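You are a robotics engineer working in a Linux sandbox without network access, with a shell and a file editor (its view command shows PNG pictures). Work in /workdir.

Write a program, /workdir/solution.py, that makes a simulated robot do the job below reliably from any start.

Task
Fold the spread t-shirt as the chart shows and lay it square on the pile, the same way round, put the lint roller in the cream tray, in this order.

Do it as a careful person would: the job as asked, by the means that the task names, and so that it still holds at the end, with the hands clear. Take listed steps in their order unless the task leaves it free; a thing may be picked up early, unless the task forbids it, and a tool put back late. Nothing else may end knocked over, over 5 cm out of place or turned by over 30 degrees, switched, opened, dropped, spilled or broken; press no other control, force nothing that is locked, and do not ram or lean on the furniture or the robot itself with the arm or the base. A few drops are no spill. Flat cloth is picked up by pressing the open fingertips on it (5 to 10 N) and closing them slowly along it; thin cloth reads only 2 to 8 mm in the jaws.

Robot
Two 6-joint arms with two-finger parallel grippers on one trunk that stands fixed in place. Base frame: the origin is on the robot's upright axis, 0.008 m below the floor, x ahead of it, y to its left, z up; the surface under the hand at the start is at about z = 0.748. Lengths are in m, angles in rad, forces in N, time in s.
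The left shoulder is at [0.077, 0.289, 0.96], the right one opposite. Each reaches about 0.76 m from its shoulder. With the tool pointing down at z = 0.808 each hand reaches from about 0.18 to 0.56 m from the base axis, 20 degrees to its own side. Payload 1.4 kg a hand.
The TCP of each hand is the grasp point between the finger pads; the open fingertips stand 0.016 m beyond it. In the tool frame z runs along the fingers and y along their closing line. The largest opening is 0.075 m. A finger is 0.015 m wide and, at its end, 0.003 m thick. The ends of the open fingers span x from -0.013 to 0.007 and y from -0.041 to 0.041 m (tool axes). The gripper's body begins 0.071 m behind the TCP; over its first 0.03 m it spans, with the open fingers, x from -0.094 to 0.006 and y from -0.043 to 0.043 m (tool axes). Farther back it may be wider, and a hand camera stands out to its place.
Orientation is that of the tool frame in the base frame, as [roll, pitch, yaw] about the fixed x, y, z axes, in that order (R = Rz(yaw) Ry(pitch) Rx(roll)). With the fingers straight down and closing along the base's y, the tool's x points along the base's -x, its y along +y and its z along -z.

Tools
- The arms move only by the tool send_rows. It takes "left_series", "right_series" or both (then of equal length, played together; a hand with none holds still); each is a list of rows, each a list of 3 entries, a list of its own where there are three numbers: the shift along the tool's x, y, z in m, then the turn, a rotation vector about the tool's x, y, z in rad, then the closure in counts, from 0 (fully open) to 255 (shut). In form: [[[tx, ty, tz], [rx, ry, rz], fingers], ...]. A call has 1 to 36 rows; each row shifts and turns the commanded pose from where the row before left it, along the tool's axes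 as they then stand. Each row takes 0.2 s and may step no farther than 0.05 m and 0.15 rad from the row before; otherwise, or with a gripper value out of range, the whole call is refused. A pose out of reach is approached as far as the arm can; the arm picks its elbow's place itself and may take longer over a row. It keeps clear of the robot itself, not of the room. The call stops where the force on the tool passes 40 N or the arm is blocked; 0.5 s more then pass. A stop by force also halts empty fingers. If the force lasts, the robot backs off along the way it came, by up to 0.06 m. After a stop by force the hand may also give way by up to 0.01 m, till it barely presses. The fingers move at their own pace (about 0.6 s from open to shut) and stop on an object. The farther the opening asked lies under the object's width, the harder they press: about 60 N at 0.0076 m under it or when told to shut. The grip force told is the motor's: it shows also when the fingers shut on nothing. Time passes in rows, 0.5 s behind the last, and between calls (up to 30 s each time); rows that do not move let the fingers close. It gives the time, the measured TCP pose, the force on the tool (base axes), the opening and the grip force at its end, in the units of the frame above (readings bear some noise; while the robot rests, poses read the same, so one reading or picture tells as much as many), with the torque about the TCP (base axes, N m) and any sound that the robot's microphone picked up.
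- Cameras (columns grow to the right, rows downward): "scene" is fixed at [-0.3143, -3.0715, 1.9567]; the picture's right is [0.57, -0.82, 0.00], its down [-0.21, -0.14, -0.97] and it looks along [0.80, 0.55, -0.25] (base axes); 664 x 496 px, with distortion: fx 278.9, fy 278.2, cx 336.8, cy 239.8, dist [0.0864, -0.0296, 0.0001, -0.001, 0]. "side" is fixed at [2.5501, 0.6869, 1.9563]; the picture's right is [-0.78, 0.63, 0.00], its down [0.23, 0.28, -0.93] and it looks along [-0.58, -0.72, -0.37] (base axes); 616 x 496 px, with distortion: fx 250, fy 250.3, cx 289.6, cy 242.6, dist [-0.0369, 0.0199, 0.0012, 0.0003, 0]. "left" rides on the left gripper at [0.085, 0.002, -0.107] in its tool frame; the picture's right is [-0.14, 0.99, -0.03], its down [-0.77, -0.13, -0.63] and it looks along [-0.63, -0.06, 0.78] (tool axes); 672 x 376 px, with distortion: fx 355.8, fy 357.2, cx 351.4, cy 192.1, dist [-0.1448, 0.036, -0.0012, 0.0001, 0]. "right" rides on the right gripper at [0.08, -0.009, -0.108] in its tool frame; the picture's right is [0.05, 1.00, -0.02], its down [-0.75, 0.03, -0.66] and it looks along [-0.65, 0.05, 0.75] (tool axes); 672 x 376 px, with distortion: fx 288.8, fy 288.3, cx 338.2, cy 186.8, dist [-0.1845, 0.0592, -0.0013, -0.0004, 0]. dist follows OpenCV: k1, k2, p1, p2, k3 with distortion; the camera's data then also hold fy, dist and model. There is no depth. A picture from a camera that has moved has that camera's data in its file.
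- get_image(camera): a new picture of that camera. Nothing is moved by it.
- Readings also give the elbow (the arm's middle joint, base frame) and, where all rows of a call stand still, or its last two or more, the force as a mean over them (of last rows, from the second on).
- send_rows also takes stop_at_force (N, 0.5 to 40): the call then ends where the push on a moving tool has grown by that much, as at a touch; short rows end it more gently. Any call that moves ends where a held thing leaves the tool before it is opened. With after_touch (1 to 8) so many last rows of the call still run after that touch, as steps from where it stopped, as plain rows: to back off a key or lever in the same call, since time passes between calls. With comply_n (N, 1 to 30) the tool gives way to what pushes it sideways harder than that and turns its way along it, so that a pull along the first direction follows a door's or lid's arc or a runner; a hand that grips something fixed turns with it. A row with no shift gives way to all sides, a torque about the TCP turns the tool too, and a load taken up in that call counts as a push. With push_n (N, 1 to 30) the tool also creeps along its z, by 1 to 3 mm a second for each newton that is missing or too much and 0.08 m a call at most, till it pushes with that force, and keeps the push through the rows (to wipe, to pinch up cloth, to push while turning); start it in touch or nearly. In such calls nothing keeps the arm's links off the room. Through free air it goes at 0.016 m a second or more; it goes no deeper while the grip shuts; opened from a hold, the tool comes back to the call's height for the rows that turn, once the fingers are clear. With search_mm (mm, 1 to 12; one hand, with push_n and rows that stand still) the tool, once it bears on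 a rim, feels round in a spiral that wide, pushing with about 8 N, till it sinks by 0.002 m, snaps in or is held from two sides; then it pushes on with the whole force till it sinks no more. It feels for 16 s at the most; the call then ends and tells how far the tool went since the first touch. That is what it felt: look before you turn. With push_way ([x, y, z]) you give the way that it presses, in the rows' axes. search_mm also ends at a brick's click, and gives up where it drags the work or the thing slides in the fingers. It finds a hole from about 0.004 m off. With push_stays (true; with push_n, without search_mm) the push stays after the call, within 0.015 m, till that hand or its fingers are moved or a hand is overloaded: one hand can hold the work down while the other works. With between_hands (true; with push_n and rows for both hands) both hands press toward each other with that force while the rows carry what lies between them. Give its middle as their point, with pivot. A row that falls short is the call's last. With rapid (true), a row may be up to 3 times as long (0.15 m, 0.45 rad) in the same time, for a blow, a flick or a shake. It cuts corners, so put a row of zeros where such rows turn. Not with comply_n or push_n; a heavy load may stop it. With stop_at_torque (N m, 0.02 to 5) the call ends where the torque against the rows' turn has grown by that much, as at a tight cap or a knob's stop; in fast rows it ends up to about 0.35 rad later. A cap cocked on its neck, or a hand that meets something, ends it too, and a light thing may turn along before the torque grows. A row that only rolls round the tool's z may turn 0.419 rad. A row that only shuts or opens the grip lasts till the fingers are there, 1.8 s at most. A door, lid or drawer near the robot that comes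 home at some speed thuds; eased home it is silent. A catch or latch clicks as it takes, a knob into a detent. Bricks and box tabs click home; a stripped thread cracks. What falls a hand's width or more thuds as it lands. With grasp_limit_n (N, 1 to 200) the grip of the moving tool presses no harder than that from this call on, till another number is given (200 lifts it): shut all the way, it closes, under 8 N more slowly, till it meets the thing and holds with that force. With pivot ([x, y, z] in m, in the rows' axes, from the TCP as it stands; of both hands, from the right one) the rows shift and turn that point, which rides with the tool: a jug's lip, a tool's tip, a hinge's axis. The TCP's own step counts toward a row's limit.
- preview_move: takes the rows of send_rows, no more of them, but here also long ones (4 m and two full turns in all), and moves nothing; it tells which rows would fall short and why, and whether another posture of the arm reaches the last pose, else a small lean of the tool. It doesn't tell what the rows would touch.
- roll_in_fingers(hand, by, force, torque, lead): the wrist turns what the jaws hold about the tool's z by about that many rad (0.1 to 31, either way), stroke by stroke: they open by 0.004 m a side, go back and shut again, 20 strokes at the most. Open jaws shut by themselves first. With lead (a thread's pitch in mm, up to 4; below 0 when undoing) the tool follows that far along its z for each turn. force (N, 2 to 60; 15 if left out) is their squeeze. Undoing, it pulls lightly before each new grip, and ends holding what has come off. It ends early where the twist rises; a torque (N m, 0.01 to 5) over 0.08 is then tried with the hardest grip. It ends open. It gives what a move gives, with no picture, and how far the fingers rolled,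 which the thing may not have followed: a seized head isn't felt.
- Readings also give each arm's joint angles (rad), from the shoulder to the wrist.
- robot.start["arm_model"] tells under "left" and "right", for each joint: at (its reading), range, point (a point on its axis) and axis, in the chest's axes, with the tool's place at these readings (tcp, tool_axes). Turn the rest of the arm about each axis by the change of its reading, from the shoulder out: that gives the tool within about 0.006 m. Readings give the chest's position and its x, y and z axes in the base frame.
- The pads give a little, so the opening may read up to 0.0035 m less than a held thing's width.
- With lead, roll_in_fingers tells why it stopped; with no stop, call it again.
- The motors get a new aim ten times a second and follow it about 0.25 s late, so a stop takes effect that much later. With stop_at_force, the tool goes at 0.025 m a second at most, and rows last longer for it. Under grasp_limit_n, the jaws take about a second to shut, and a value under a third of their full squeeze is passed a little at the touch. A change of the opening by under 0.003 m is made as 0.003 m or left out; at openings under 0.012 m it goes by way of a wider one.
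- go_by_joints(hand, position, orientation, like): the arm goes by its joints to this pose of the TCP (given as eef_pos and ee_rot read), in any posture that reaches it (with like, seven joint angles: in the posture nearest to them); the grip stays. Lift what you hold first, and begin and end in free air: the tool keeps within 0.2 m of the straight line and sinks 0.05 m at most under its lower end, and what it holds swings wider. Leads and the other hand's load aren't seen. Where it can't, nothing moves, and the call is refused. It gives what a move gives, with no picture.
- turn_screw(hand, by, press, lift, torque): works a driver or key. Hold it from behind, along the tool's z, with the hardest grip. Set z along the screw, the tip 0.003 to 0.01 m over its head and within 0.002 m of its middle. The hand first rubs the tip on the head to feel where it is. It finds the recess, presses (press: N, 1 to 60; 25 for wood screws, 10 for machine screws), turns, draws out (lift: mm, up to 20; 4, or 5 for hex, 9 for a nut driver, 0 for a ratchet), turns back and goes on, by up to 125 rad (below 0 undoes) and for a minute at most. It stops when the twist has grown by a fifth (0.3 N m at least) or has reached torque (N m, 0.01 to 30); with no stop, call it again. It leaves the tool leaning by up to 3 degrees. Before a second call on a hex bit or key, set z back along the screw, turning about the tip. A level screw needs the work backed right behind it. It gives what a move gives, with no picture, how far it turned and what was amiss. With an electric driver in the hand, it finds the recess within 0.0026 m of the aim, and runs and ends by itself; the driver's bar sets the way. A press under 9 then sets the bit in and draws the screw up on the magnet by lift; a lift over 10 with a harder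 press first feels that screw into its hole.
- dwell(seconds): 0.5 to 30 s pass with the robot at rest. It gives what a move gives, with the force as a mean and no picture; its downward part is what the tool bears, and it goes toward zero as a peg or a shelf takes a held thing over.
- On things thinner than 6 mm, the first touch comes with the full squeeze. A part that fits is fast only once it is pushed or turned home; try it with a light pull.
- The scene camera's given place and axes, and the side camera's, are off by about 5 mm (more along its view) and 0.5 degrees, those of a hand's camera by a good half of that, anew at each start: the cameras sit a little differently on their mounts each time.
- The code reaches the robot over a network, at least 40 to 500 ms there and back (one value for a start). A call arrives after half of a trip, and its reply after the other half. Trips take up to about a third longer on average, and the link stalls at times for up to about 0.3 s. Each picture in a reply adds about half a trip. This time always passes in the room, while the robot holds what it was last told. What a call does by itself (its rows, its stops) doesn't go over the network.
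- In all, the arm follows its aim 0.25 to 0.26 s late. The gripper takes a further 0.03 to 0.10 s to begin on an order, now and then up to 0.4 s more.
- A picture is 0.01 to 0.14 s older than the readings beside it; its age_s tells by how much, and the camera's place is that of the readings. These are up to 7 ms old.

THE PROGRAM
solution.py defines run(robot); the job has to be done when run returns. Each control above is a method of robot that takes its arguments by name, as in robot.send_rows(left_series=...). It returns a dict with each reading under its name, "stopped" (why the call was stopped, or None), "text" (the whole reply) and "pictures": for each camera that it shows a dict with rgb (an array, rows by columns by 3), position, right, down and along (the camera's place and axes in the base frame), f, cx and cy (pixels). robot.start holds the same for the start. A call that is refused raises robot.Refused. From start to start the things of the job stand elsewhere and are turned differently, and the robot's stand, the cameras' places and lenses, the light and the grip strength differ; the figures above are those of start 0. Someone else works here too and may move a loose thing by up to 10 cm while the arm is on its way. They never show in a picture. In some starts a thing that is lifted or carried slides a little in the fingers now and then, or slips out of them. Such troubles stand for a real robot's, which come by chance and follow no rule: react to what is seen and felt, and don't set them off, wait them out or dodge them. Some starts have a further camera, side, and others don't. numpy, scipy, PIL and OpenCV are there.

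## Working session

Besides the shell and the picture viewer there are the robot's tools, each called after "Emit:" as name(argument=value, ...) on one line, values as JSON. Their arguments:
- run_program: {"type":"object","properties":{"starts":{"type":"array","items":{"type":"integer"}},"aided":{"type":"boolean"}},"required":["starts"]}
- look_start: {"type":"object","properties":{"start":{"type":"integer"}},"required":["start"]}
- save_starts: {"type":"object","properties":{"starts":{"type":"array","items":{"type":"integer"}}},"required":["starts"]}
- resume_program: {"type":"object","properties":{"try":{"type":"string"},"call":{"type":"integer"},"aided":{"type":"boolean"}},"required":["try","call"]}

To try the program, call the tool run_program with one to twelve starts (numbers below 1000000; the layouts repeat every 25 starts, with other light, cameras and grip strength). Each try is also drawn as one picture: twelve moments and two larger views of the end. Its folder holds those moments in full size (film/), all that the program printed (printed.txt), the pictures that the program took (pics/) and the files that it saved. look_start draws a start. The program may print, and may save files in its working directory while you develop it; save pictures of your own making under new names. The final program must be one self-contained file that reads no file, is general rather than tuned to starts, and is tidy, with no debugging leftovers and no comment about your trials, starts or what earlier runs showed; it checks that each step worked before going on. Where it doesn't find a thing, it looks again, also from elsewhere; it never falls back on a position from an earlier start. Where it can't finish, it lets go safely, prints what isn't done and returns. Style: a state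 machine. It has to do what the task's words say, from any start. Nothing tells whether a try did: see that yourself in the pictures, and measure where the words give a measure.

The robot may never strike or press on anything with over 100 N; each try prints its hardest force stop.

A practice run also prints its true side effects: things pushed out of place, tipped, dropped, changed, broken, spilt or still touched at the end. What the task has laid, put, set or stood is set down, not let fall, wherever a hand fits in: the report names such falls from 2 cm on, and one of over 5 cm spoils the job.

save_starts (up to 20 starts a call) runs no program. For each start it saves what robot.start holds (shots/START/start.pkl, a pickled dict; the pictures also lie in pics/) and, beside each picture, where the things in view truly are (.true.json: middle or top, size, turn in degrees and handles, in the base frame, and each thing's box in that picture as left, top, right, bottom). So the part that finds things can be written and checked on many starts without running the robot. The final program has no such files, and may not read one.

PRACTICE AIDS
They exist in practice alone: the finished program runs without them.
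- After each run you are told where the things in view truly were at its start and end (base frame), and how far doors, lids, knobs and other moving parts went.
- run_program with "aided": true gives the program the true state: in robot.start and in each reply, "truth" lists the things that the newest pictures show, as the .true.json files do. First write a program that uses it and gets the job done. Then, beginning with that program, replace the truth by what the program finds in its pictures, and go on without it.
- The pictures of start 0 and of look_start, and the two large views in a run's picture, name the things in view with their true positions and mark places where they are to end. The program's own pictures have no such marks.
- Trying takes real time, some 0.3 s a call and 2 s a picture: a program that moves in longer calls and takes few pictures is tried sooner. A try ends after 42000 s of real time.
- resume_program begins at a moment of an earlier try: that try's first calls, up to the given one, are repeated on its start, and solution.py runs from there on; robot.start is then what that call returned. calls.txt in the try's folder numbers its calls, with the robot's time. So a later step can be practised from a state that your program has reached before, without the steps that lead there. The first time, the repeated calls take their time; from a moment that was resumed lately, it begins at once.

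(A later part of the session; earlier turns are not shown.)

```bash
cd /workdir; cat > summ.py <<'E'
import json,glob,pickle,numpy as np
from PIL import Image
for s in range(25):
    th={}
    for f in glob.glob(f'shots/{s}/pics/*.true.json'):
        for t in json.load(open(f))['things']:
            th[(t['name'],str(t.get('centre',t.get('top'))))]=t
    st=pickle.load(open(f'shots/{s}/start.pkl','rb'))
    print('==',s,list(st['pictures']),st['left_eef_pos'],st['right_eef_pos'],[ (c,p['f'],p['rgb'].shape[:2]) for c,p in st['pictures'].items()], st['pictures']['scene']['position'])
    for t in th.values():
        print('   ',{k:v for k,v in t.items() if k not in('box','own_corners')})
for k in range(0,25,6):
    ims=[]
    for s in range(k,min(25,k+6)):
        st=pickle.load(open(f'shots/{s}/start.pkl','rb'))
        ims.append(np.hstack([st['pictures'][c]['rgb'][::-1,::-1] for c in('left','right')]))
    Image.fromarray(np.vstack(ims)).resize((1008,282*len(ims))).save(f'/tmp/m{k}.png')
E
python3 summ.py | cut -c1-260 | awk '/^==/{n=0} /folded/{n++; if(n>1) next} !/tee tray/{print}'
```

```text
== 0 ['scene', 'right', 'left', 'side'] [0.3139, 0.112, 0.9596] [0.302, -0.1427, 0.9936] [('scene', 278.9, (496, 664)), ('right', 288.8, (376, 672)), ('left', 355.8, (376, 672)), ('side', 250.0, (496, 616))] [-0.3143 -3.0715  1.9567]
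    {'name': 'teal t-shirt', 'centre': [0.588, 0.255, 0.75], 'corners': [[0.713, 0.503, 0.75], [0.364, 0.431, 0.749], [0.35, 0.098, 0.75], [0.693, -0.001, 0.75]], 'top_z': 0.756, 'lies_open': 1.0, 'neck': [0.791, 0.247, 0.749]}
    {'name': 'lint roller', 'centre': [0.413, -0.414, 0.768], 'size': [0.04, 0.181, 0.04], 'yaw': -117.0, 'tilt': 9, 'foot_top_z': [0.745, 0.791]}
    {'name': 'folded teal t-shirt', 'centre': [0.389, -0.241, 0.797], 'corners': [[0.318, -0.127, 0.799], [0.254, -0.252, 0.798], [0.426, -0.366, 0.803], [0.512, -0.199, 0.803]], 'top_z': 0.808}
    {'name': 'cream tray', 'centre': [0.588, -0.28, 0.763], 'size': [0.246, 0.082, 0.032], 'yaw': -91.0, 'tilt': 0, 'foot_top_z': [0.748, 0.779]}
== 1 ['scene', 'right', 'left', 'side'] [0.2686, 0.0515, 1.0069] [0.3593, -0.2302, 0.9567] [('scene', 245.1, (496, 664)), ('right', 317.4, (376, 672)), ('left', 348.8, (376, 672)), ('side', 239.4, (496, 616))] [ 0.0288 -0.0144  1.4953]
    {'name': 'teal t-shirt', 'centre': [0.557, 0.176, 0.748], 'corners': [[0.33, 0.348, 0.747], [0.322, 0.015, 0.748], [0.666, -0.078, 0.748], [0.673, 0.425, 0.747]], 'top_z': 0.756, 'lies_open': 1.0, 'neck': [0.76, 0.172, 0.747]}
    {'name': 'lint roller', 'centre': [0.457, -0.43, 0.764], 'size': [0.038, 0.171, 0.038], 'yaw': -65.0, 'tilt': 9, 'foot_top_z': [0.743, 0.786]}
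    {'name': 'folded teal t-shirt', 'centre': [0.457, -0.232, 0.795], 'corners': [[0.349, -0.152, 0.797], [0.334, -0.292, 0.796], [0.536, -0.335, 0.801], [0.556, -0.149, 0.801]], 'top_z': 0.806}
    {'name': 'cream tray', 'centre': [0.639, -0.344, 0.76], 'size': [0.258, 0.087, 0.029], 'yaw': -94.0, 'tilt': 0, 'foot_top_z': [0.746, 0.775]}
== 2 ['scene', 'right', 'left', 'side'] [0.2666, 0.0639, 0.9836] [0.3391, -0.2045, 0.955] [('scene', 272.1, (496, 664)), ('right', 311.6, (376, 672)), ('left', 322.4, (376, 672)), ('side', 275.2, (496, 616))] [1.4213 0.9019 2.1047]
    {'name': 'teal t-shirt', 'centre': [0.601, 0.214, 0.746], 'corners': [[0.385, 0.4, 0.746], [0.355, 0.069, 0.746], [0.692, -0.048, 0.747], [0.738, 0.455, 0.747]], 'top_z': 0.752, 'lies_open': 1.0, 'neck': [0.803, 0.195, 0.746]}
    {'name': 'lint roller', 'centre': [0.42, -0.466, 0.763], 'size': [0.038, 0.17, 0.038], 'yaw': -54.0, 'tilt': 9, 'foot_top_z': [0.741, 0.784]}
    {'name': 'folded teal t-shirt', 'centre': [0.408, -0.232, 0.794], 'corners': [[0.488, -0.13, 0.8], [0.286, -0.176, 0.795], [0.3, -0.316, 0.795], [0.507, -0.317, 0.8]], 'top_z': 0.804}
    {'name': 'cream tray', 'centre': [0.62, -0.314, 0.76], 'size': [0.249, 0.087, 0.032], 'yaw': -76.0, 'tilt': 0, 'foot_top_z': [0.744, 0.776]}
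== 3 ['scene', 'right', 'left', 'side'] [0.2736, 0.0242, 0.9483] [0.3671, -0.2783, 0.9471] [('scene', 306.9, (496, 664)), ('right', 298.7, (376, 672)), ('left', 322.8, (376, 672)), ('side', 299.0, (496, 616))] [1.6834 0.8362 2.0201]
    {'name': 'teal t-shirt', 'centre': [0.598, 0.209, 0.738], 'corners': [[0.733, 0.451, 0.739], [0.381, 0.394, 0.738], [0.353, 0.063, 0.738], [0.691, -0.052, 0.738]], 'top_z': 0.744, 'lies_open': 1.0, 'neck': [0.8, 0.192, 0.737]}
    {'name': 'lint roller', 'centre': [0.441, -0.471, 0.756], 'size': [0.041, 0.182, 0.041], 'yaw': -119.0, 'tilt': 9, 'foot_top_z': [0.733, 0.779]}
    {'name': 'folded teal t-shirt', 'centre': [0.395, -0.242, 0.785], 'corners': [[0.482, -0.145, 0.791], [0.277, -0.178, 0.787], [0.282, -0.318, 0.787], [0.488, -0.333, 0.792]], 'top_z': 0.796}
    {'name': 'cream tray', 'centre': [0.592, -0.354, 0.752], 'size': [0.246, 0.08, 0.032], 'yaw': -105.0, 'tilt': 0, 'foot_top_z': [0.736, 0.768]}
    {'name': 'folding chart', 'centre': [0.775, -0.324, 0.868], 'size': [0.42, 0.193, 0.265], 'yaw': -93.0, 'tilt': 0, 'foot_top_z': [0.736, 1.001]}
== 4 ['scene', 'right', 'left', 'side'] [0.2723, 0.0262, 0.9852] [0.1958, -0.5215, 1.025] [('scene', 275.7, (496, 664)), ('right', 322.5, (376, 672)), ('left', 359.2, (376, 672)), ('side', 253.0, (496, 616))] [2.1199 0.5902 2.1595]
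    {'name': 'teal t-shirt', 'centre': [0.507, 0.136, 0.74], 'corners': [[0.638, 0.38, 0.74], [0.287, 0.318, 0.739], [0.264, -0.015, 0.74], [0.604, -0.123, 0.74]], 'top_z': 0.745, 'lies_open': 1.0, 'neck': [0.709, 0.122, 0.739]}
    {'name': 'lint roller', 'centre': [0.335, -0.498, 0.756], 'size': [0.039, 0.175, 0.039], 'yaw': -141.0, 'tilt': 9, 'foot_top_z': [0.734, 0.779]}
    {'name': 'folded teal t-shirt', 'centre': [0.38, -0.229, 0.787], 'corners': [[0.476, -0.142, 0.793], [0.27, -0.153, 0.789], [0.26, -0.293, 0.788], [0.463, -0.329, 0.793]], 'top_z': 0.798}
    {'name': 'small pepper jelly jar', 'centre': [0.204, -0.808, 0.765], 'size': [0.054, 0.054, 0.055], 'yaw': -84.0, 'tilt': 0, 'foot_top_z': [0.737, 0.793]}
    {'name': 'small fig jam jar', 'centre': [0.32, -0.807, 0.765], 'size': [0.054, 0.054, 0.055], 'yaw': -56.0, 'tilt': 0, 'foot_top_z': [0.737, 0.793]}
== 5 ['scene', 'right', 'left', 'side'] [0.2731, 0.0165, 0.9591] [0.3272, -0.2196, 0.9962] [('scene', 250.6, (496, 664)), ('right', 357.6, (376, 672)), ('left', 337.1, (376, 672)), ('side', 270.0, (496, 616))] [ 0.0175 -0.0107  1.4827]
    {'name': 'teal t-shirt', 'centre': [0.49, 0.142, 0.749], 'corners': [[0.261, 0.313, 0.748], [0.255, -0.02, 0.749], [0.6, -0.113, 0.749], [0.609, 0.392, 0.749]], 'top_z': 0.755, 'lies_open': 1.0, 'neck': [0.693, 0.138, 0.748]}
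    {'name': 'lint roller', 'centre': [0.351, -0.447, 0.766], 'size': [0.04, 0.181, 0.04], 'yaw': -79.0, 'tilt': 9, 'foot_top_z': [0.743, 0.789]}
    {'name': 'folded teal t-shirt', 'centre': [0.357, -0.245, 0.796], 'corners': [[0.43, -0.138, 0.802], [0.232, -0.197, 0.798], [0.255, -0.335, 0.797], [0.461, -0.323, 0.802]], 'top_z': 0.807}
    {'name': 'cream tray', 'centre': [0.564, -0.332, 0.762], 'size': [0.238, 0.092, 0.031], 'yaw': -77.0, 'tilt': 0, 'foot_top_z': [0.746, 0.778]}
== 6 ['scene', 'right', 'left', 'side'] [0.2687, 0.0454, 0.9944] [0.3115, -0.2432, 1.0] [('scene', 464.4, (496, 664)), ('right', 348.8, (376, 672)), ('left', 305.9, (376, 672)), ('side', 317.1, (496, 616))] [2.0881 1.7063 2.0712]
    {'name': 'teal t-shirt', 'centre': [0.461, 0.185, 0.75], 'corners': [[0.493, 0.461, 0.751], [0.189, 0.273, 0.749], [0.291, -0.044, 0.75], [0.647, -0.02, 0.751]], 'top_z': 0.756, 'lies_open': 1.0, 'neck': [0.654, 0.247, 0.749]}
    {'name': 'lint roller', 'centre': [0.361, -0.44, 0.767], 'size': [0.039, 0.175, 0.039], 'yaw': -58.0, 'tilt': 9, 'foot_top_z': [0.745, 0.789]}
    {'name': 'folded teal t-shirt', 'centre': [0.363, -0.248, 0.797], 'corners': [[0.417, -0.13, 0.803], [0.231, -0.221, 0.799], [0.277, -0.354, 0.798], [0.478, -0.307, 0.803]], 'top_z': 0.808}
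    {'name': 'cream tray', 'centre': [0.562, -0.299, 0.764], 'size': [0.254, 0.09, 0.032], 'yaw': -87.0, 'tilt': 0, 'foot_top_z': [0.748, 0.78]}
    {'name': 'folding chart', 'centre': [0.727, -0.33, 0.88], 'size': [0.42, 0.193, 0.265], 'yaw': -86.0, 'tilt': 0, 'foot_top_z': [0.748, 1.013]}
== 7 ['scene', 'right', 'left', 'side'] [0.2716, 0.0051, 0.9623] [0.3014, -0.2575, 1.0024] [('scene', 307.2, (496, 664)), ('right', 288.4, (376, 672)), ('left', 346.0, (376, 672)), ('side', 286.4, (496, 616))] [ 0.0202 -0.0084  1.4847]
    {'name': 'teal t-shirt', 'centre': [0.518, 0.146, 0.751], 'corners': [[0.326, 0.356, 0.751], [0.258, 0.03, 0.751], [0.579, -0.125, 0.752], [0.682, 0.369, 0.752]], 'top_z': 0.757, 'lies_open': 1.0, 'neck': [0.717, 0.104, 0.751]}
    {'name': 'lint roller', 'centre': [0.306, -0.452, 0.769], 'size': [0.04, 0.182, 0.04], 'yaw': -91.0, 'tilt': 9, 'foot_top_z': [0.746, 0.792]}
    {'name': 'folded teal t-shirt', 'centre': [0.315, -0.295, 0.799], 'corners': [[0.399, -0.196, 0.805], [0.195, -0.233, 0.8], [0.204, -0.373, 0.8], [0.41, -0.383, 0.805]], 'top_z': 0.81}
    {'name': 'cream tray', 'centre': [0.497, -0.365, 0.764], 'size': [0.243, 0.088, 0.03], 'yaw': -107.0, 'tilt': 0, 'foot_top_z': [0.749, 0.779]}
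    {'name': 'folding chart', 'centre': [0.721, -0.283, 0.882], 'size': [0.42, 0.193, 0.265], 'yaw': -94.0, 'tilt': 0, 'foot_top_z': [0.749, 1.014]}
== 8 ['scene', 'right', 'left', 'side'] [0.2724, 0.0268, 0.9536] [0.2801, -0.2743, 1.0098] [('scene', 374.5, (496, 664)), ('right', 366.8, (376, 672)), ('left', 335.3, (376, 672)), ('side', 327.2, (496, 616))] [-0.3106  0.6556  2.0087]
    {'name': 'teal t-shirt', 'centre': [0.492, 0.148, 0.743], 'corners': [[0.581, 0.41, 0.744], [0.245, 0.291, 0.743], [0.278, -0.04, 0.743], [0.63, -0.092, 0.744]], 'top_z': 0.75, 'lies_open': 1.0, 'neck': [0.694, 0.168, 0.743]}
    {'name': 'lint roller', 'centre': [0.353, -0.529, 0.762], 'size': [0.042, 0.191, 0.042], 'yaw': -93.0, 'tilt': 9, 'foot_top_z': [0.738, 0.786]}
    {'name': 'folded teal t-shirt', 'centre': [0.341, -0.313, 0.791], 'corners': [[0.228, -0.242, 0.792], [0.224, -0.382, 0.792], [0.429, -0.409, 0.797], [0.434, -0.222, 0.797]], 'top_z': 0.802}
    {'name': 'cream tray', 'centre': [0.529, -0.357, 0.757], 'size': [0.252, 0.092, 0.032], 'yaw': -91.0, 'tilt': 0, 'foot_top_z': [0.741, 0.773]}
== 9 ['scene', 'right', 'left', 'side'] [0.2582, 0.0872, 0.9934] [0.3476, -0.1804, 0.9523] [('scene', 333.9, (496, 664)), ('right', 365.2, (376, 672)), ('left', 315.7, (376, 672)), ('side', 238.5, (496, 616))] [0.0148 0.0117 1.4806]
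    {'name': 'teal t-shirt', 'centre': [0.447, 0.295, 0.743], 'corners': [[0.459, 0.572, 0.744], [0.17, 0.363, 0.743], [0.294, 0.054, 0.743], [0.647, 0.103, 0.744]], 'top_z': 0.75, 'lies_open': 1.0, 'neck': [0.635, 0.37, 0.743]}
    {'name': 'lint roller', 'centre': [0.365, -0.348, 0.76], 'size': [0.038, 0.169, 0.038], 'yaw': -66.0, 'tilt': 9, 'foot_top_z': [0.738, 0.781]}
    {'name': 'folded teal t-shirt', 'centre': [0.335, -0.158, 0.791], 'corners': [[0.216, -0.096, 0.793], [0.224, -0.237, 0.792], [0.43, -0.248, 0.797], [0.42, -0.06, 0.797]], 'top_z': 0.802}
    {'name': 'cream tray', 'centre': [0.541, -0.202, 0.757], 'size': [0.24, 0.088, 0.031], 'yaw': -84.0, 'tilt': 0, 'foot_top_z': [0.741, 0.772]}
    {'name': 'folding chart', 'centre': [0.736, -0.218, 0.874], 'size': [0.42, 0.193, 0.265], 'yaw': -77.0, 'tilt': 0, 'foot_top_z': [0.741, 1.007]}
== 10 ['scene', 'right', 'left', 'side'] [0.311, 0.1203, 1.0008] [0.3544, -0.1723, 0.9533] [('scene', 294.9, (496, 664)), ('right', 290.0, (376, 672)), ('left', 281.6, (376, 672)), ('side', 373.3, (496, 616))] [0.0209 0.0048 1.4851]
    {'name': 'teal t-shirt', 'centre': [0.538, 0.272, 0.745], 'corners': [[0.62, 0.537, 0.745], [0.287, 0.409, 0.744], [0.328, 0.079, 0.745], [0.682, 0.036, 0.745]], 'top_z': 0.75, 'lies_open': 1.0, 'neck': [0.739, 0.297, 0.744]}
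    {'name': 'lint roller', 'centre': [0.358, -0.396, 0.761], 'size': [0.039, 0.174, 0.039], 'yaw': -115.0, 'tilt': 9, 'foot_top_z': [0.739, 0.783]}
    {'name': 'folded teal t-shirt', 'centre': [0.394, -0.17, 0.792], 'corners': [[0.283, -0.095, 0.794], [0.274, -0.235, 0.793], [0.478, -0.27, 0.798], [0.49, -0.083, 0.798]], 'top_z': 0.803}
    {'name': 'cream tray', 'centre': [0.603, -0.259, 0.757], 'size': [0.244, 0.079, 0.029], 'yaw': -71.0, 'tilt': 0, 'foot_top_z': [0.742, 0.772]}
== 11 ['scene', 'right', 'left', 'side'] [0.2702, 0.0475, 0.9442] [0.3422, -0.2669, 0.9442] [('scene', 386.1, (496, 664)), ('right', 299.0, (376, 672)), ('left', 383.6, (376, 672)), ('side', 364.4, (496, 616))] [-0.3924  0.5651  2.0774]
    {'name': 'teal t-shirt', 'centre': [0.549, 0.207, 0.735], 'corners': [[0.618, 0.475, 0.735], [0.292, 0.331, 0.734], [0.35, 0.003, 0.735], [0.706, -0.022, 0.735]], 'top_z': 0.74, 'lies_open': 1.0, 'neck': [0.749, 0.242, 0.734]}
    {'name': 'lint roller', 'centre': [0.394, -0.411, 0.753], 'size': [0.042, 0.188, 0.042], 'yaw': -90.0, 'tilt': 9, 'foot_top_z': [0.729, 0.777]}
    {'name': 'folded teal t-shirt', 'centre': [0.448, -0.208, 0.782], 'corners': [[0.344, -0.122, 0.784], [0.322, -0.261, 0.783], [0.522, -0.314, 0.788], [0.551, -0.129, 0.788]], 'top_z': 0.793}
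    {'name': 'cream tray', 'centre': [0.614, -0.345, 0.747], 'size': [0.237, 0.09, 0.03], 'yaw': -101.0, 'tilt': 0, 'foot_top_z': [0.732, 0.762]}
== 12 ['scene', 'right', 'left', 'side'] [0.2711, 0.037, 0.9563] [0.212, -0.5168, 1.0154] [('scene', 318.7, (496, 664)), ('right', 390.1, (376, 672)), ('left', 314.2, (376, 672)), ('side', 285.3, (496, 616))] [ 0.0213 -0.0045  1.4854]
    {'name': 'teal t-shirt', 'centre': [0.527, 0.153, 0.746], 'corners': [[0.615, 0.416, 0.747], [0.279, 0.296, 0.746], [0.313, -0.036, 0.746], [0.666, -0.086, 0.747]], 'top_z': 0.752, 'lies_open': 1.0, 'neck': [0.728, 0.174, 0.745]}
    {'name': 'lint roller', 'centre': [0.442, -0.466, 0.764], 'size': [0.04, 0.181, 0.04], 'yaw': -83.0, 'tilt': 9, 'foot_top_z': [0.741, 0.787]}
    {'name': 'folded teal t-shirt', 'centre': [0.409, -0.207, 0.794], 'corners': [[0.476, -0.095, 0.8], [0.281, -0.167, 0.795], [0.313, -0.304, 0.795], [0.518, -0.278, 0.8]], 'top_z': 0.804}
    {'name': 'small fig jam jar', 'centre': [0.431, -0.785, 0.773], 'size': [0.046, 0.046, 0.058], 'yaw': -28.0, 'tilt': 0, 'foot_top_z': [0.744, 0.801]}
    {'name': 'small pepper jelly jar', 'centre': [0.314, -0.851, 0.773], 'size': [0.046, 0.046, 0.058], 'yaw': -114.0, 'tilt': 0, 'foot_top_z': [0.744, 0.801]}
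== 13 ['scene', 'right', 'left', 'side'] [0.3116, 0.1168, 0.9599] [0.3012, -0.1444, 0.9849] [('scene', 481.6, (496, 664)), ('right', 337.7, (376, 672)), ('left', 341.2, (376, 672)), ('side', 321.7, (496, 616))] [-1.1734 -4.0229  1.8716]
    {'name': 'teal t-shirt', 'centre': [0.446, 0.258, 0.75], 'corners': [[0.497, 0.531, 0.751], [0.181, 0.364, 0.75], [0.261, 0.041, 0.75], [0.618, 0.041, 0.751]], 'top_z': 0.757, 'lies_open': 1.0, 'neck': [0.643, 0.307, 0.75]}
    {'name': 'lint roller', 'centre': [0.356, -0.397, 0.769], 'size': [0.043, 0.192, 0.043], 'yaw': -59.0, 'tilt': 9, 'foot_top_z': [0.745, 0.794]}
    {'name': 'folded teal t-shirt', 'centre': [0.33, -0.189, 0.798], 'corners': [[0.215, -0.12, 0.799], [0.215, -0.26, 0.799], [0.42, -0.283, 0.804], [0.421, -0.096, 0.804]], 'top_z': 0.809}
    {'name': 'cream tray', 'centre': [0.518, -0.239, 0.763], 'size': [0.267, 0.091, 0.029], 'yaw': -86.0, 'tilt': 0, 'foot_top_z': [0.748, 0.777]}
    {'name': 'folding chart', 'centre': [0.731, -0.186, 0.881], 'size': [0.42, 0.193, 0.265], 'yaw': -91.0, 'tilt': 0, 'foot_top_z': [0.748, 1.013]}
== 14 ['scene', 'right', 'left', 'side'] [0.2733, 0.017, 0.9593] [0.273, -0.2849, 0.9584] [('scene', 265.8, (496, 664)), ('right', 282.8, (376, 672)), ('left', 308.7, (376, 672)), ('side', 352.6, (496, 616))] [ 0.209  -3.7525  2.0423]
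    {'name': 'teal t-shirt', 'centre': [0.532, 0.113, 0.749], 'corners': [[0.623, 0.375, 0.75], [0.286, 0.257, 0.748], [0.317, -0.074, 0.749], [0.67, -0.127, 0.749]], 'top_z': 0.757, 'lies_open': 1.0, 'neck': [0.734, 0.132, 0.748]}
    {'name': 'lint roller', 'centre': [0.315, -0.514, 0.765], 'size': [0.038, 0.172, 0.038], 'yaw': -108.0, 'tilt': 9, 'foot_top_z': [0.744, 0.787]}
    {'name': 'folded teal t-shirt', 'centre': [0.327, -0.335, 0.796], 'corners': [[0.226, -0.246, 0.798], [0.2, -0.384, 0.797], [0.397, -0.444, 0.802], [0.432, -0.26, 0.802]], 'top_z': 0.807}
    {'name': 'cream tray', 'centre': [0.531, -0.429, 0.763], 'size': [0.252, 0.09, 0.032], 'yaw': -101.0, 'tilt': 0, 'foot_top_z': [0.747, 0.779]}
== 15 ['scene', 'right', 'left', 'side'] [0.2677, 0.0539, 0.9569] [0.3751, -0.2583, 0.9552] [('scene', 275.0, (496, 664)), ('right', 300.7, (376, 672)), ('left', 318.1, (376, 672)), ('side', 345.2, (496, 616))] [ 1.8400e-02 -1.1000e-03  1.4827e+00]
    {'name': 'teal t-shirt', 'centre': [0.474, 0.208, 0.747], 'corners': [[0.582, 0.464, 0.747], [0.238, 0.369, 0.746], [0.247, 0.036, 0.747], [0.595, -0.041, 0.747]], 'top_z': 0.753, 'lies_open': 1.0, 'neck': [0.676, 0.214, 0.746]}
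    {'name': 'lint roller', 'centre': [0.334, -0.424, 0.766], 'size': [0.043, 0.193, 0.043], 'yaw': -77.0, 'tilt': 9, 'foot_top_z': [0.741, 0.79]}
    {'name': 'folded teal t-shirt', 'centre': [0.313, -0.245, 0.794], 'corners': [[0.399, -0.147, 0.8], [0.194, -0.183, 0.796], [0.202, -0.323, 0.795], [0.408, -0.334, 0.8]], 'top_z': 0.805}
    {'name': 'cream tray', 'centre': [0.517, -0.263, 0.758], 'size': [0.25, 0.086, 0.028], 'yaw': -87.0, 'tilt': 0, 'foot_top_z': [0.744, 0.772]}
    {'name': 'folding chart', 'centre': [0.725, -0.288, 0.877], 'size': [0.42, 0.193, 0.265], 'yaw': -85.0, 'tilt': 0, 'foot_top_z': [0.744, 1.01]}
== 16 ['scene', 'right', 'left', 'side'] [0.2524, 0.0962, 1.0089] [0.3535, -0.1741, 0.9556] [('scene', 273.7, (496, 664)), ('right', 294.2, (376, 672)), ('left', 331.0, (376, 672)), ('side', 276.1, (496, 616))] [ 0.7241 -3.6316  2.0818]
    {'name': 'teal t-shirt', 'centre': [0.57, 0.212, 0.747], 'corners': [[0.647, 0.478, 0.748], [0.317, 0.344, 0.747], [0.365, 0.014, 0.747], [0.72, -0.021, 0.748]], 'top_z': 0.753, 'lies_open': 1.0, 'neck': [0.771, 0.241, 0.747]}
    {'name': 'lint roller', 'centre': [0.469, -0.405, 0.764], 'size': [0.038, 0.172, 0.038], 'yaw': -86.0, 'tilt': 9, 'foot_top_z': [0.742, 0.786]}
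    {'name': 'folded teal t-shirt', 'centre': [0.439, -0.199, 0.795], 'corners': [[0.508, -0.089, 0.801], [0.312, -0.155, 0.796], [0.34, -0.292, 0.796], [0.545, -0.273, 0.801]], 'top_z': 0.805}
    {'name': 'cream tray', 'centre': [0.629, -0.272, 0.761], 'size': [0.24, 0.09, 0.031], 'yaw': -82.0, 'tilt': 0, 'foot_top_z': [0.745, 0.776]}
== 17 ['scene', 'right', 'left', 'side'] [0.2666, 0.0561, 0.9537] [0.3259, -0.2226, 1.0042] [('scene', 424.3, (496, 664)), ('right', 283.6, (376, 672)), ('left', 328.4, (376, 672)), ('side', 277.0, (496, 616))] [1.5406 1.4115 1.8607]
    {'name': 'teal t-shirt', 'centre': [0.567, 0.195, 0.743], 'corners': [[0.64, 0.462, 0.744], [0.312, 0.322, 0.743], [0.365, -0.007, 0.743], [0.721, -0.036, 0.744]], 'top_z': 0.749, 'lies_open': 1.0, 'neck': [0.767, 0.227, 0.743]}
    {'name': 'lint roller', 'centre': [0.461, -0.47, 0.76], 'size': [0.039, 0.176, 0.039], 'yaw': -80.0, 'tilt': 9, 'foot_top_z': [0.738, 0.783]}
    {'name': 'folded teal t-shirt', 'centre': [0.438, -0.182, 0.791], 'corners': [[0.319, -0.12, 0.792], [0.326, -0.26, 0.792], [0.533, -0.271, 0.797], [0.523, -0.084, 0.797]], 'top_z': 0.801}
    {'name': 'cream tray', 'centre': [0.643, -0.339, 0.756], 'size': [0.248, 0.091, 0.031], 'yaw': -84.0, 'tilt': 0, 'foot_top_z': [0.741, 0.772]}
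== 18 ['scene', 'right', 'left', 'side'] [0.3197, 0.0927, 0.9533] [0.2549, -0.4777, 0.9522] [('scene', 285.6, (496, 664)), ('right', 300.7, (376, 672)), ('left', 308.2, (376, 672)), ('side', 249.4, (496, 616))] [-0.0856  0.4319  1.9834]
    {'name': 'teal t-shirt', 'centre': [0.542, 0.233, 0.744], 'corners': [[0.606, 0.502, 0.744], [0.282, 0.352, 0.743], [0.346, 0.025, 0.744], [0.702, 0.007, 0.744]], 'top_z': 0.749, 'lies_open': 1.0, 'neck': [0.741, 0.272, 0.743]}
    {'name': 'lint roller', 'centre': [0.43, -0.363, 0.76], 'size': [0.038, 0.173, 0.038], 'yaw': -110.0, 'tilt': 9, 'foot_top_z': [0.738, 0.782]}
    {'name': 'folded teal t-shirt', 'centre': [0.451, -0.153, 0.791], 'corners': [[0.531, -0.051, 0.797], [0.329, -0.098, 0.793], [0.345, -0.238, 0.792], [0.551, -0.237, 0.797]], 'top_z': 0.802}
    {'name': 'small pepper jelly jar', 'centre': [0.46, -0.716, 0.769], 'size': [0.052, 0.052, 0.055], 'yaw': -141.0, 'tilt': 0, 'foot_top_z': [0.741, 0.797]}
    {'name': 'small fig jam jar', 'centre': [0.523, -0.665, 0.769], 'size': [0.052, 0.052, 0.055], 'yaw': -14.0, 'tilt': 0, 'foot_top_z': [0.741, 0.797]}
    {'name': 'small chow chow jar', 'centre': [0.406, -0.832, 0.769], 'size': [0.052, 0.052, 0.055], 'yaw': -122.0, 'tilt': 0, 'foot_top_z': [0.741, 0.797]}
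== 19 ['scene', 'right', 'left', 'side'] [0.258, 0.0926, 1.0125] [0.3806, -0.2655, 0.9482] [('scene', 362.3, (496, 664)), ('right', 314.3, (376, 672)), ('left', 286.4, (376, 672)), ('side', 230.0, (496, 616))] [-0.0944  0.8238  2.1712]
    {'name': 'teal t-shirt', 'centre': [0.563, 0.21, 0.74], 'corners': [[0.591, 0.486, 0.74], [0.29, 0.295, 0.739], [0.396, -0.021, 0.74], [0.751, 0.007, 0.74]], 'top_z': 0.746, 'lies_open': 1.0, 'neck': [0.755, 0.274, 0.739]}
    {'name': 'lint roller', 'centre': [0.403, -0.402, 0.757], 'size': [0.039, 0.177, 0.039], 'yaw': -68.0, 'tilt': 9, 'foot_top_z': [0.734, 0.779]}
    {'name': 'folded teal t-shirt', 'centre': [0.395, -0.22, 0.787], 'corners': [[0.483, -0.125, 0.793], [0.278, -0.154, 0.789], [0.281, -0.294, 0.788], [0.487, -0.313, 0.793]], 'top_z': 0.798}
    {'name': 'cream tray', 'centre': [0.6, -0.289, 0.753], 'size': [0.232, 0.08, 0.031], 'yaw': -104.0, 'tilt': 0, 'foot_top_z': [0.737, 0.768]}
    {'name': 'folding chart', 'centre': [0.8, -0.3, 0.87], 'size': [0.42, 0.193, 0.265], 'yaw': -98.0, 'tilt': 0, 'foot_top_z': [0.737, 1.003]}
== 20 ['scene', 'right', 'left', 'side'] [0.259, 0.0841, 0.998] [0.3035, -0.1389, 1.0167] [('scene', 280.6, (496, 664)), ('right', 316.7, (376, 672)), ('left', 380.7, (376, 672)), ('side', 288.8, (496, 616))] [2.1700e-02 1.1000e-03 1.4858e+00]
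    {'name': 'teal t-shirt', 'centre': [0.536, 0.228, 0.744], 'corners': [[0.587, 0.5, 0.744], [0.271, 0.333, 0.743], [0.352, 0.01, 0.744], [0.706, 0.01, 0.743]], 'top_z': 0.751, 'lies_open': 1.0, 'neck': [0.733, 0.276, 0.743]}
    {'name': 'lint roller', 'centre': [0.434, -0.417, 0.76], 'size': [0.037, 0.167, 0.037], 'yaw': -96.0, 'tilt': 9, 'foot_top_z': [0.739, 0.781]}
    {'name': 'folded teal t-shirt', 'centre': [0.397, -0.181, 0.791], 'corners': [[0.344, -0.062, 0.797], [0.289, -0.262, 0.793], [0.419, -0.315, 0.792], [0.518, -0.134, 0.797]], 'top_z': 0.802}
    {'name': 'cream tray', 'centre': [0.619, -0.265, 0.757], 'size': [0.234, 0.082, 0.03], 'yaw': -71.0, 'tilt': 0, 'foot_top_z': [0.742, 0.772]}
== 21 ['scene', 'right', 'left', 'side'] [0.27, 0.0363, 0.9597] [0.3561, -0.2429, 0.958] [('scene', 320.0, (496, 664)), ('right', 356.4, (376, 672)), ('left', 342.6, (376, 672)), ('side', 254.3, (496, 616))] [0.0202 0.0019 1.4843]
    {'name': 'teal t-shirt', 'centre': [0.562, 0.276, 0.749], 'corners': [[0.604, 0.55, 0.75], [0.294, 0.375, 0.749], [0.383, 0.054, 0.749], [0.739, 0.063, 0.75]], 'top_z': 0.758, 'lies_open': 1.0, 'neck': [0.757, 0.33, 0.749]}
    {'name': 'lint roller', 'centre': [0.386, -0.342, 0.765], 'size': [0.037, 0.167, 0.037], 'yaw': -112.0, 'tilt': 9, 'foot_top_z': [0.744, 0.787]}
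    {'name': 'folded teal t-shirt', 'centre': [0.432, -0.163, 0.797], 'corners': [[0.312, -0.103, 0.799], [0.322, -0.243, 0.798], [0.529, -0.251, 0.803], [0.516, -0.064, 0.803]], 'top_z': 0.808}
    {'name': 'cream tray', 'centre': [0.443, -0.468, 0.762], 'size': [0.244, 0.079, 0.03], 'yaw': 8.0, 'tilt': 0, 'foot_top_z': [0.747, 0.777]}
    {'name': 'folding chart', 'centre': [0.746, -0.259, 0.88], 'size': [0.42, 0.193, 0.265], 'yaw': -100.0, 'tilt': 0, 'foot_top_z': [0.747, 1.012]}
== 22 ['scene', 'right', 'left', 'side'] [0.3185, 0.0961, 0.9622] [0.3414, -0.1978, 0.961] [('scene', 470.5, (496, 664)), ('right', 316.7, (376, 672)), ('left', 362.2, (376, 672)), ('side', 276.7, (496, 616))] [2.0342 1.7383 1.9381]
    {'name': 'teal t-shirt', 'centre': [0.541, 0.242, 0.752], 'corners': [[0.567, 0.517, 0.753], [0.268, 0.324, 0.752], [0.376, 0.009, 0.752], [0.731, 0.041, 0.753]], 'top_z': 0.759, 'lies_open': 1.0, 'neck': [0.733, 0.308, 0.751]}
    {'name': 'lint roller', 'centre': [0.406, -0.419, 0.769], 'size': [0.039, 0.174, 0.039], 'yaw': -109.0, 'tilt': 9, 'foot_top_z': [0.747, 0.791]}
    {'name': 'folded teal t-shirt', 'centre': [0.402, -0.195, 0.8], 'corners': [[0.473, -0.087, 0.805], [0.275, -0.15, 0.801], [0.302, -0.288, 0.801], [0.508, -0.271, 0.806]], 'top_z': 0.81}
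    {'name': 'cream tray', 'centre': [0.596, -0.268, 0.765], 'size': [0.245, 0.085, 0.031], 'yaw': -83.0, 'tilt': 0, 'foot_top_z': [0.75, 0.781]}
    {'name': 'folding chart', 'centre': [0.766, -0.219, 0.882], 'size': [0.42, 0.193, 0.265], 'yaw': -87.0, 'tilt': 0, 'foot_top_z': [0.75, 1.015]}
== 23 ['scene', 'right', 'left', 'side'] [0.2646, 0.06, 0.9953] [0.3256, -0.2232, 0.9795] [('scene', 245.8, (496, 664)), ('right', 361.6, (376, 672)), ('left', 316.6, (376, 672)), ('side', 431.2, (496, 616))] [ 0.0174 -0.0021  1.4818]
    {'name': 'teal t-shirt', 'centre': [0.497, 0.225, 0.741], 'corners': [[0.609, 0.479, 0.742], [0.263, 0.39, 0.741], [0.266, 0.057, 0.741], [0.613, -0.026, 0.742]], 'top_z': 0.747, 'lies_open': 1.0, 'neck': [0.699, 0.227, 0.741]}
    {'name': 'lint roller', 'centre': [0.303, -0.471, 0.758], 'size': [0.039, 0.176, 0.039], 'yaw': -56.0, 'tilt': 9, 'foot_top_z': [0.736, 0.781]}
    {'name': 'folded teal t-shirt', 'centre': [0.325, -0.228, 0.789], 'corners': [[0.223, -0.14, 0.79], [0.199, -0.279, 0.79], [0.398, -0.336, 0.795], [0.43, -0.151, 0.795]], 'top_z': 0.8}
    {'name': 'cream tray', 'centre': [0.503, -0.319, 0.753], 'size': [0.246, 0.086, 0.029], 'yaw': -107.0, 'tilt': 0, 'foot_top_z': [0.739, 0.768]}
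    {'name': 'folding chart', 'centre': [0.727, -0.327, 0.872], 'size': [0.42, 0.193, 0.265], 'yaw': -81.0, 'tilt': 0, 'foot_top_z': [0.739, 1.004]}
== 24 ['scene', 'right', 'left', 'side'] [0.2729, 0.0208, 0.9436] [0.2027, -0.5204, 0.989] [('scene', 275.1, (496, 664)), ('right', 303.9, (376, 672)), ('left', 381.3, (376, 672)), ('side', 251.1, (496, 616))] [-0.1363  0.3247  2.0598]
    {'name': 'teal t-shirt', 'centre': [0.468, 0.172, 0.733], 'corners': [[0.567, 0.431, 0.734], [0.227, 0.323, 0.733], [0.247, -0.009, 0.733], [0.598, -0.073, 0.734]], 'top_z': 0.74, 'lies_open': 1.0, 'neck': [0.67, 0.184, 0.732]}
    {'name': 'lint roller', 'centre': [0.343, -0.492, 0.751], 'size': [0.04, 0.181, 0.04], 'yaw': -79.0, 'tilt': 9, 'foot_top_z': [0.728, 0.774]}
    {'name': 'folded teal t-shirt', 'centre': [0.371, -0.254, 0.78], 'corners': [[0.443, -0.146, 0.786], [0.245, -0.208, 0.782], [0.271, -0.347, 0.782], [0.477, -0.33, 0.787]], 'top_z': 0.791}
    {'name': 'small pepper jelly jar', 'centre': [0.319, -0.811, 0.762], 'size': [0.047, 0.047, 0.062], 'yaw': -92.0, 'tilt': 0, 'foot_top_z': [0.731, 0.793]}
    {'name': 'small fig jam jar', 'centre': [0.434, -0.792, 0.762], 'size': [0.047, 0.047, 0.062], 'yaw': -32.0, 'tilt': 0, 'foot_top_z': [0.731, 0.793]}
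```

View /tmp/m0.png

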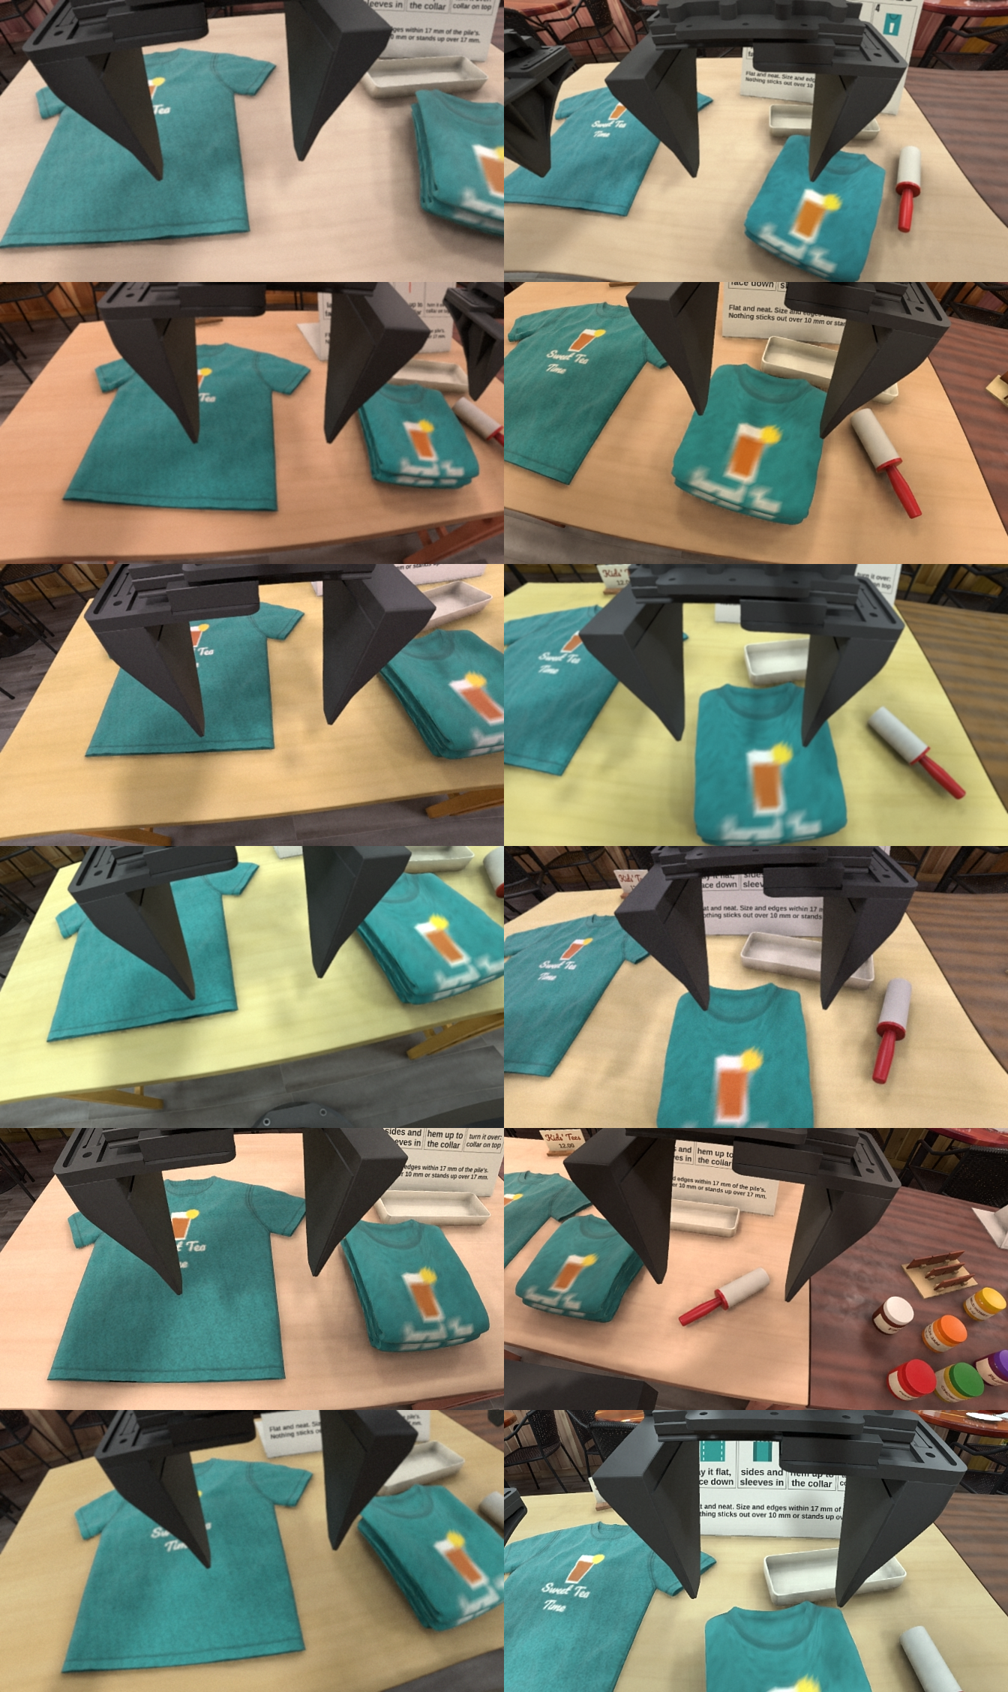

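View /tmp/m6.png

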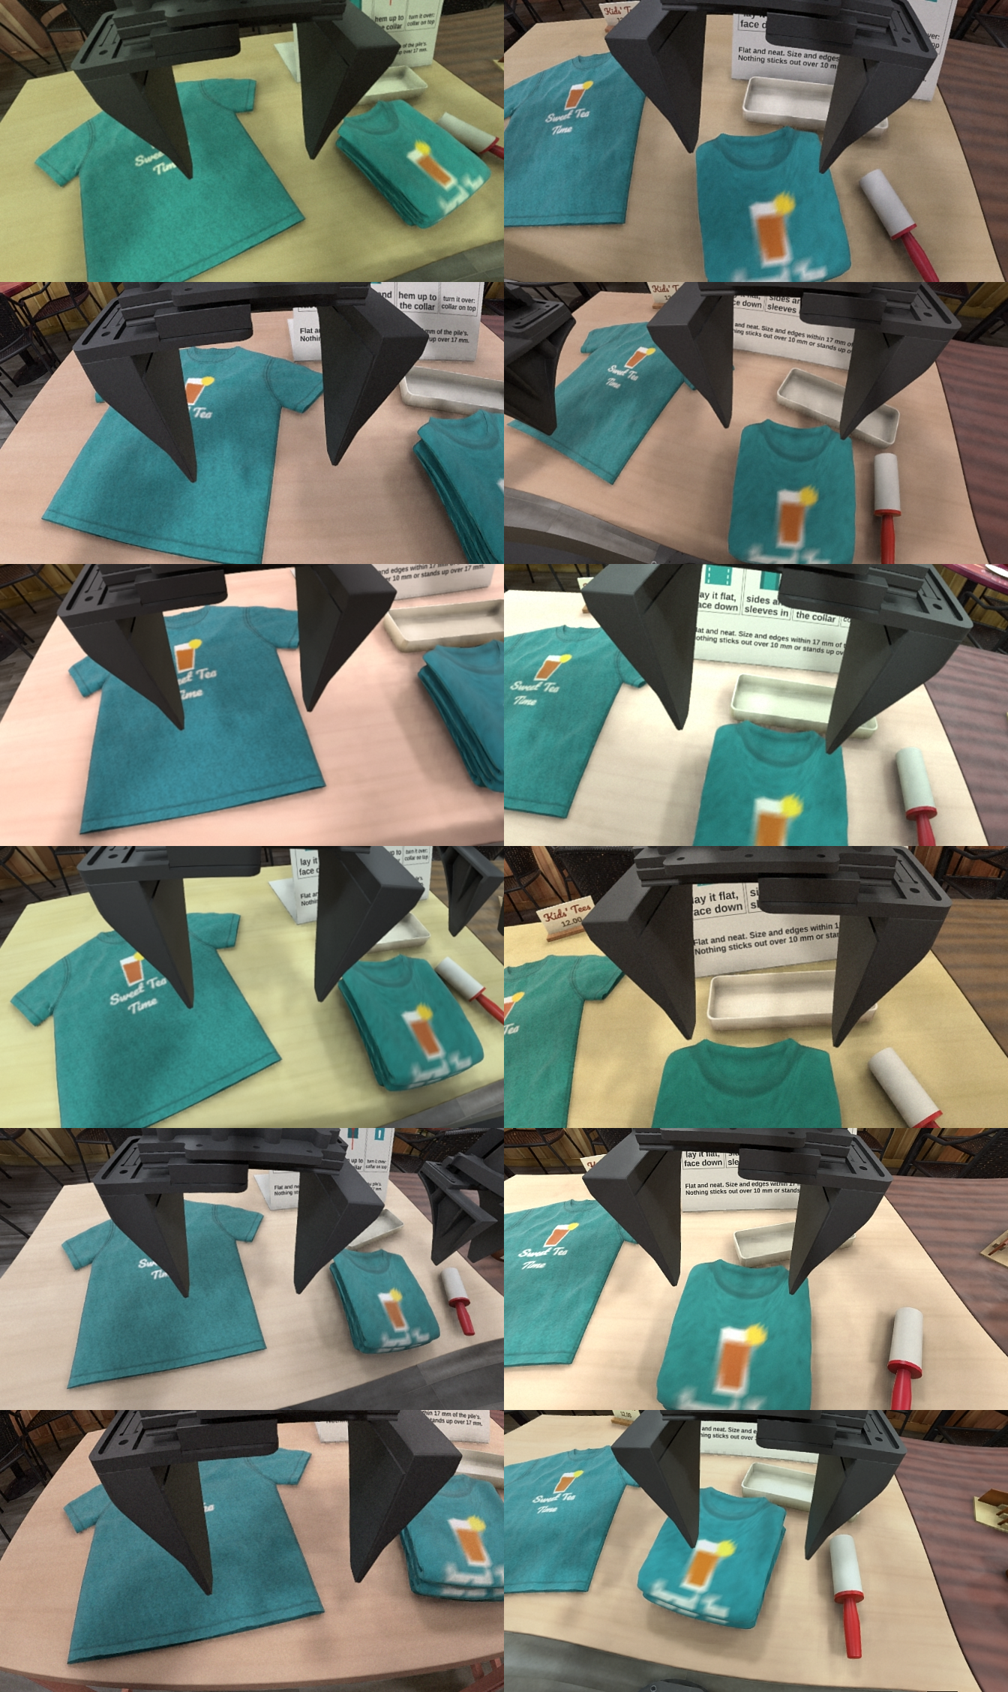

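```bash
cd /workdir; python3 -c "
from PIL import Image
im=Image.open('shots/7/pics/000_scene.png'); im.resize((1328,992),Image.LANCZOS).save('/tmp/a.png')"
```

```text
(no output)
```

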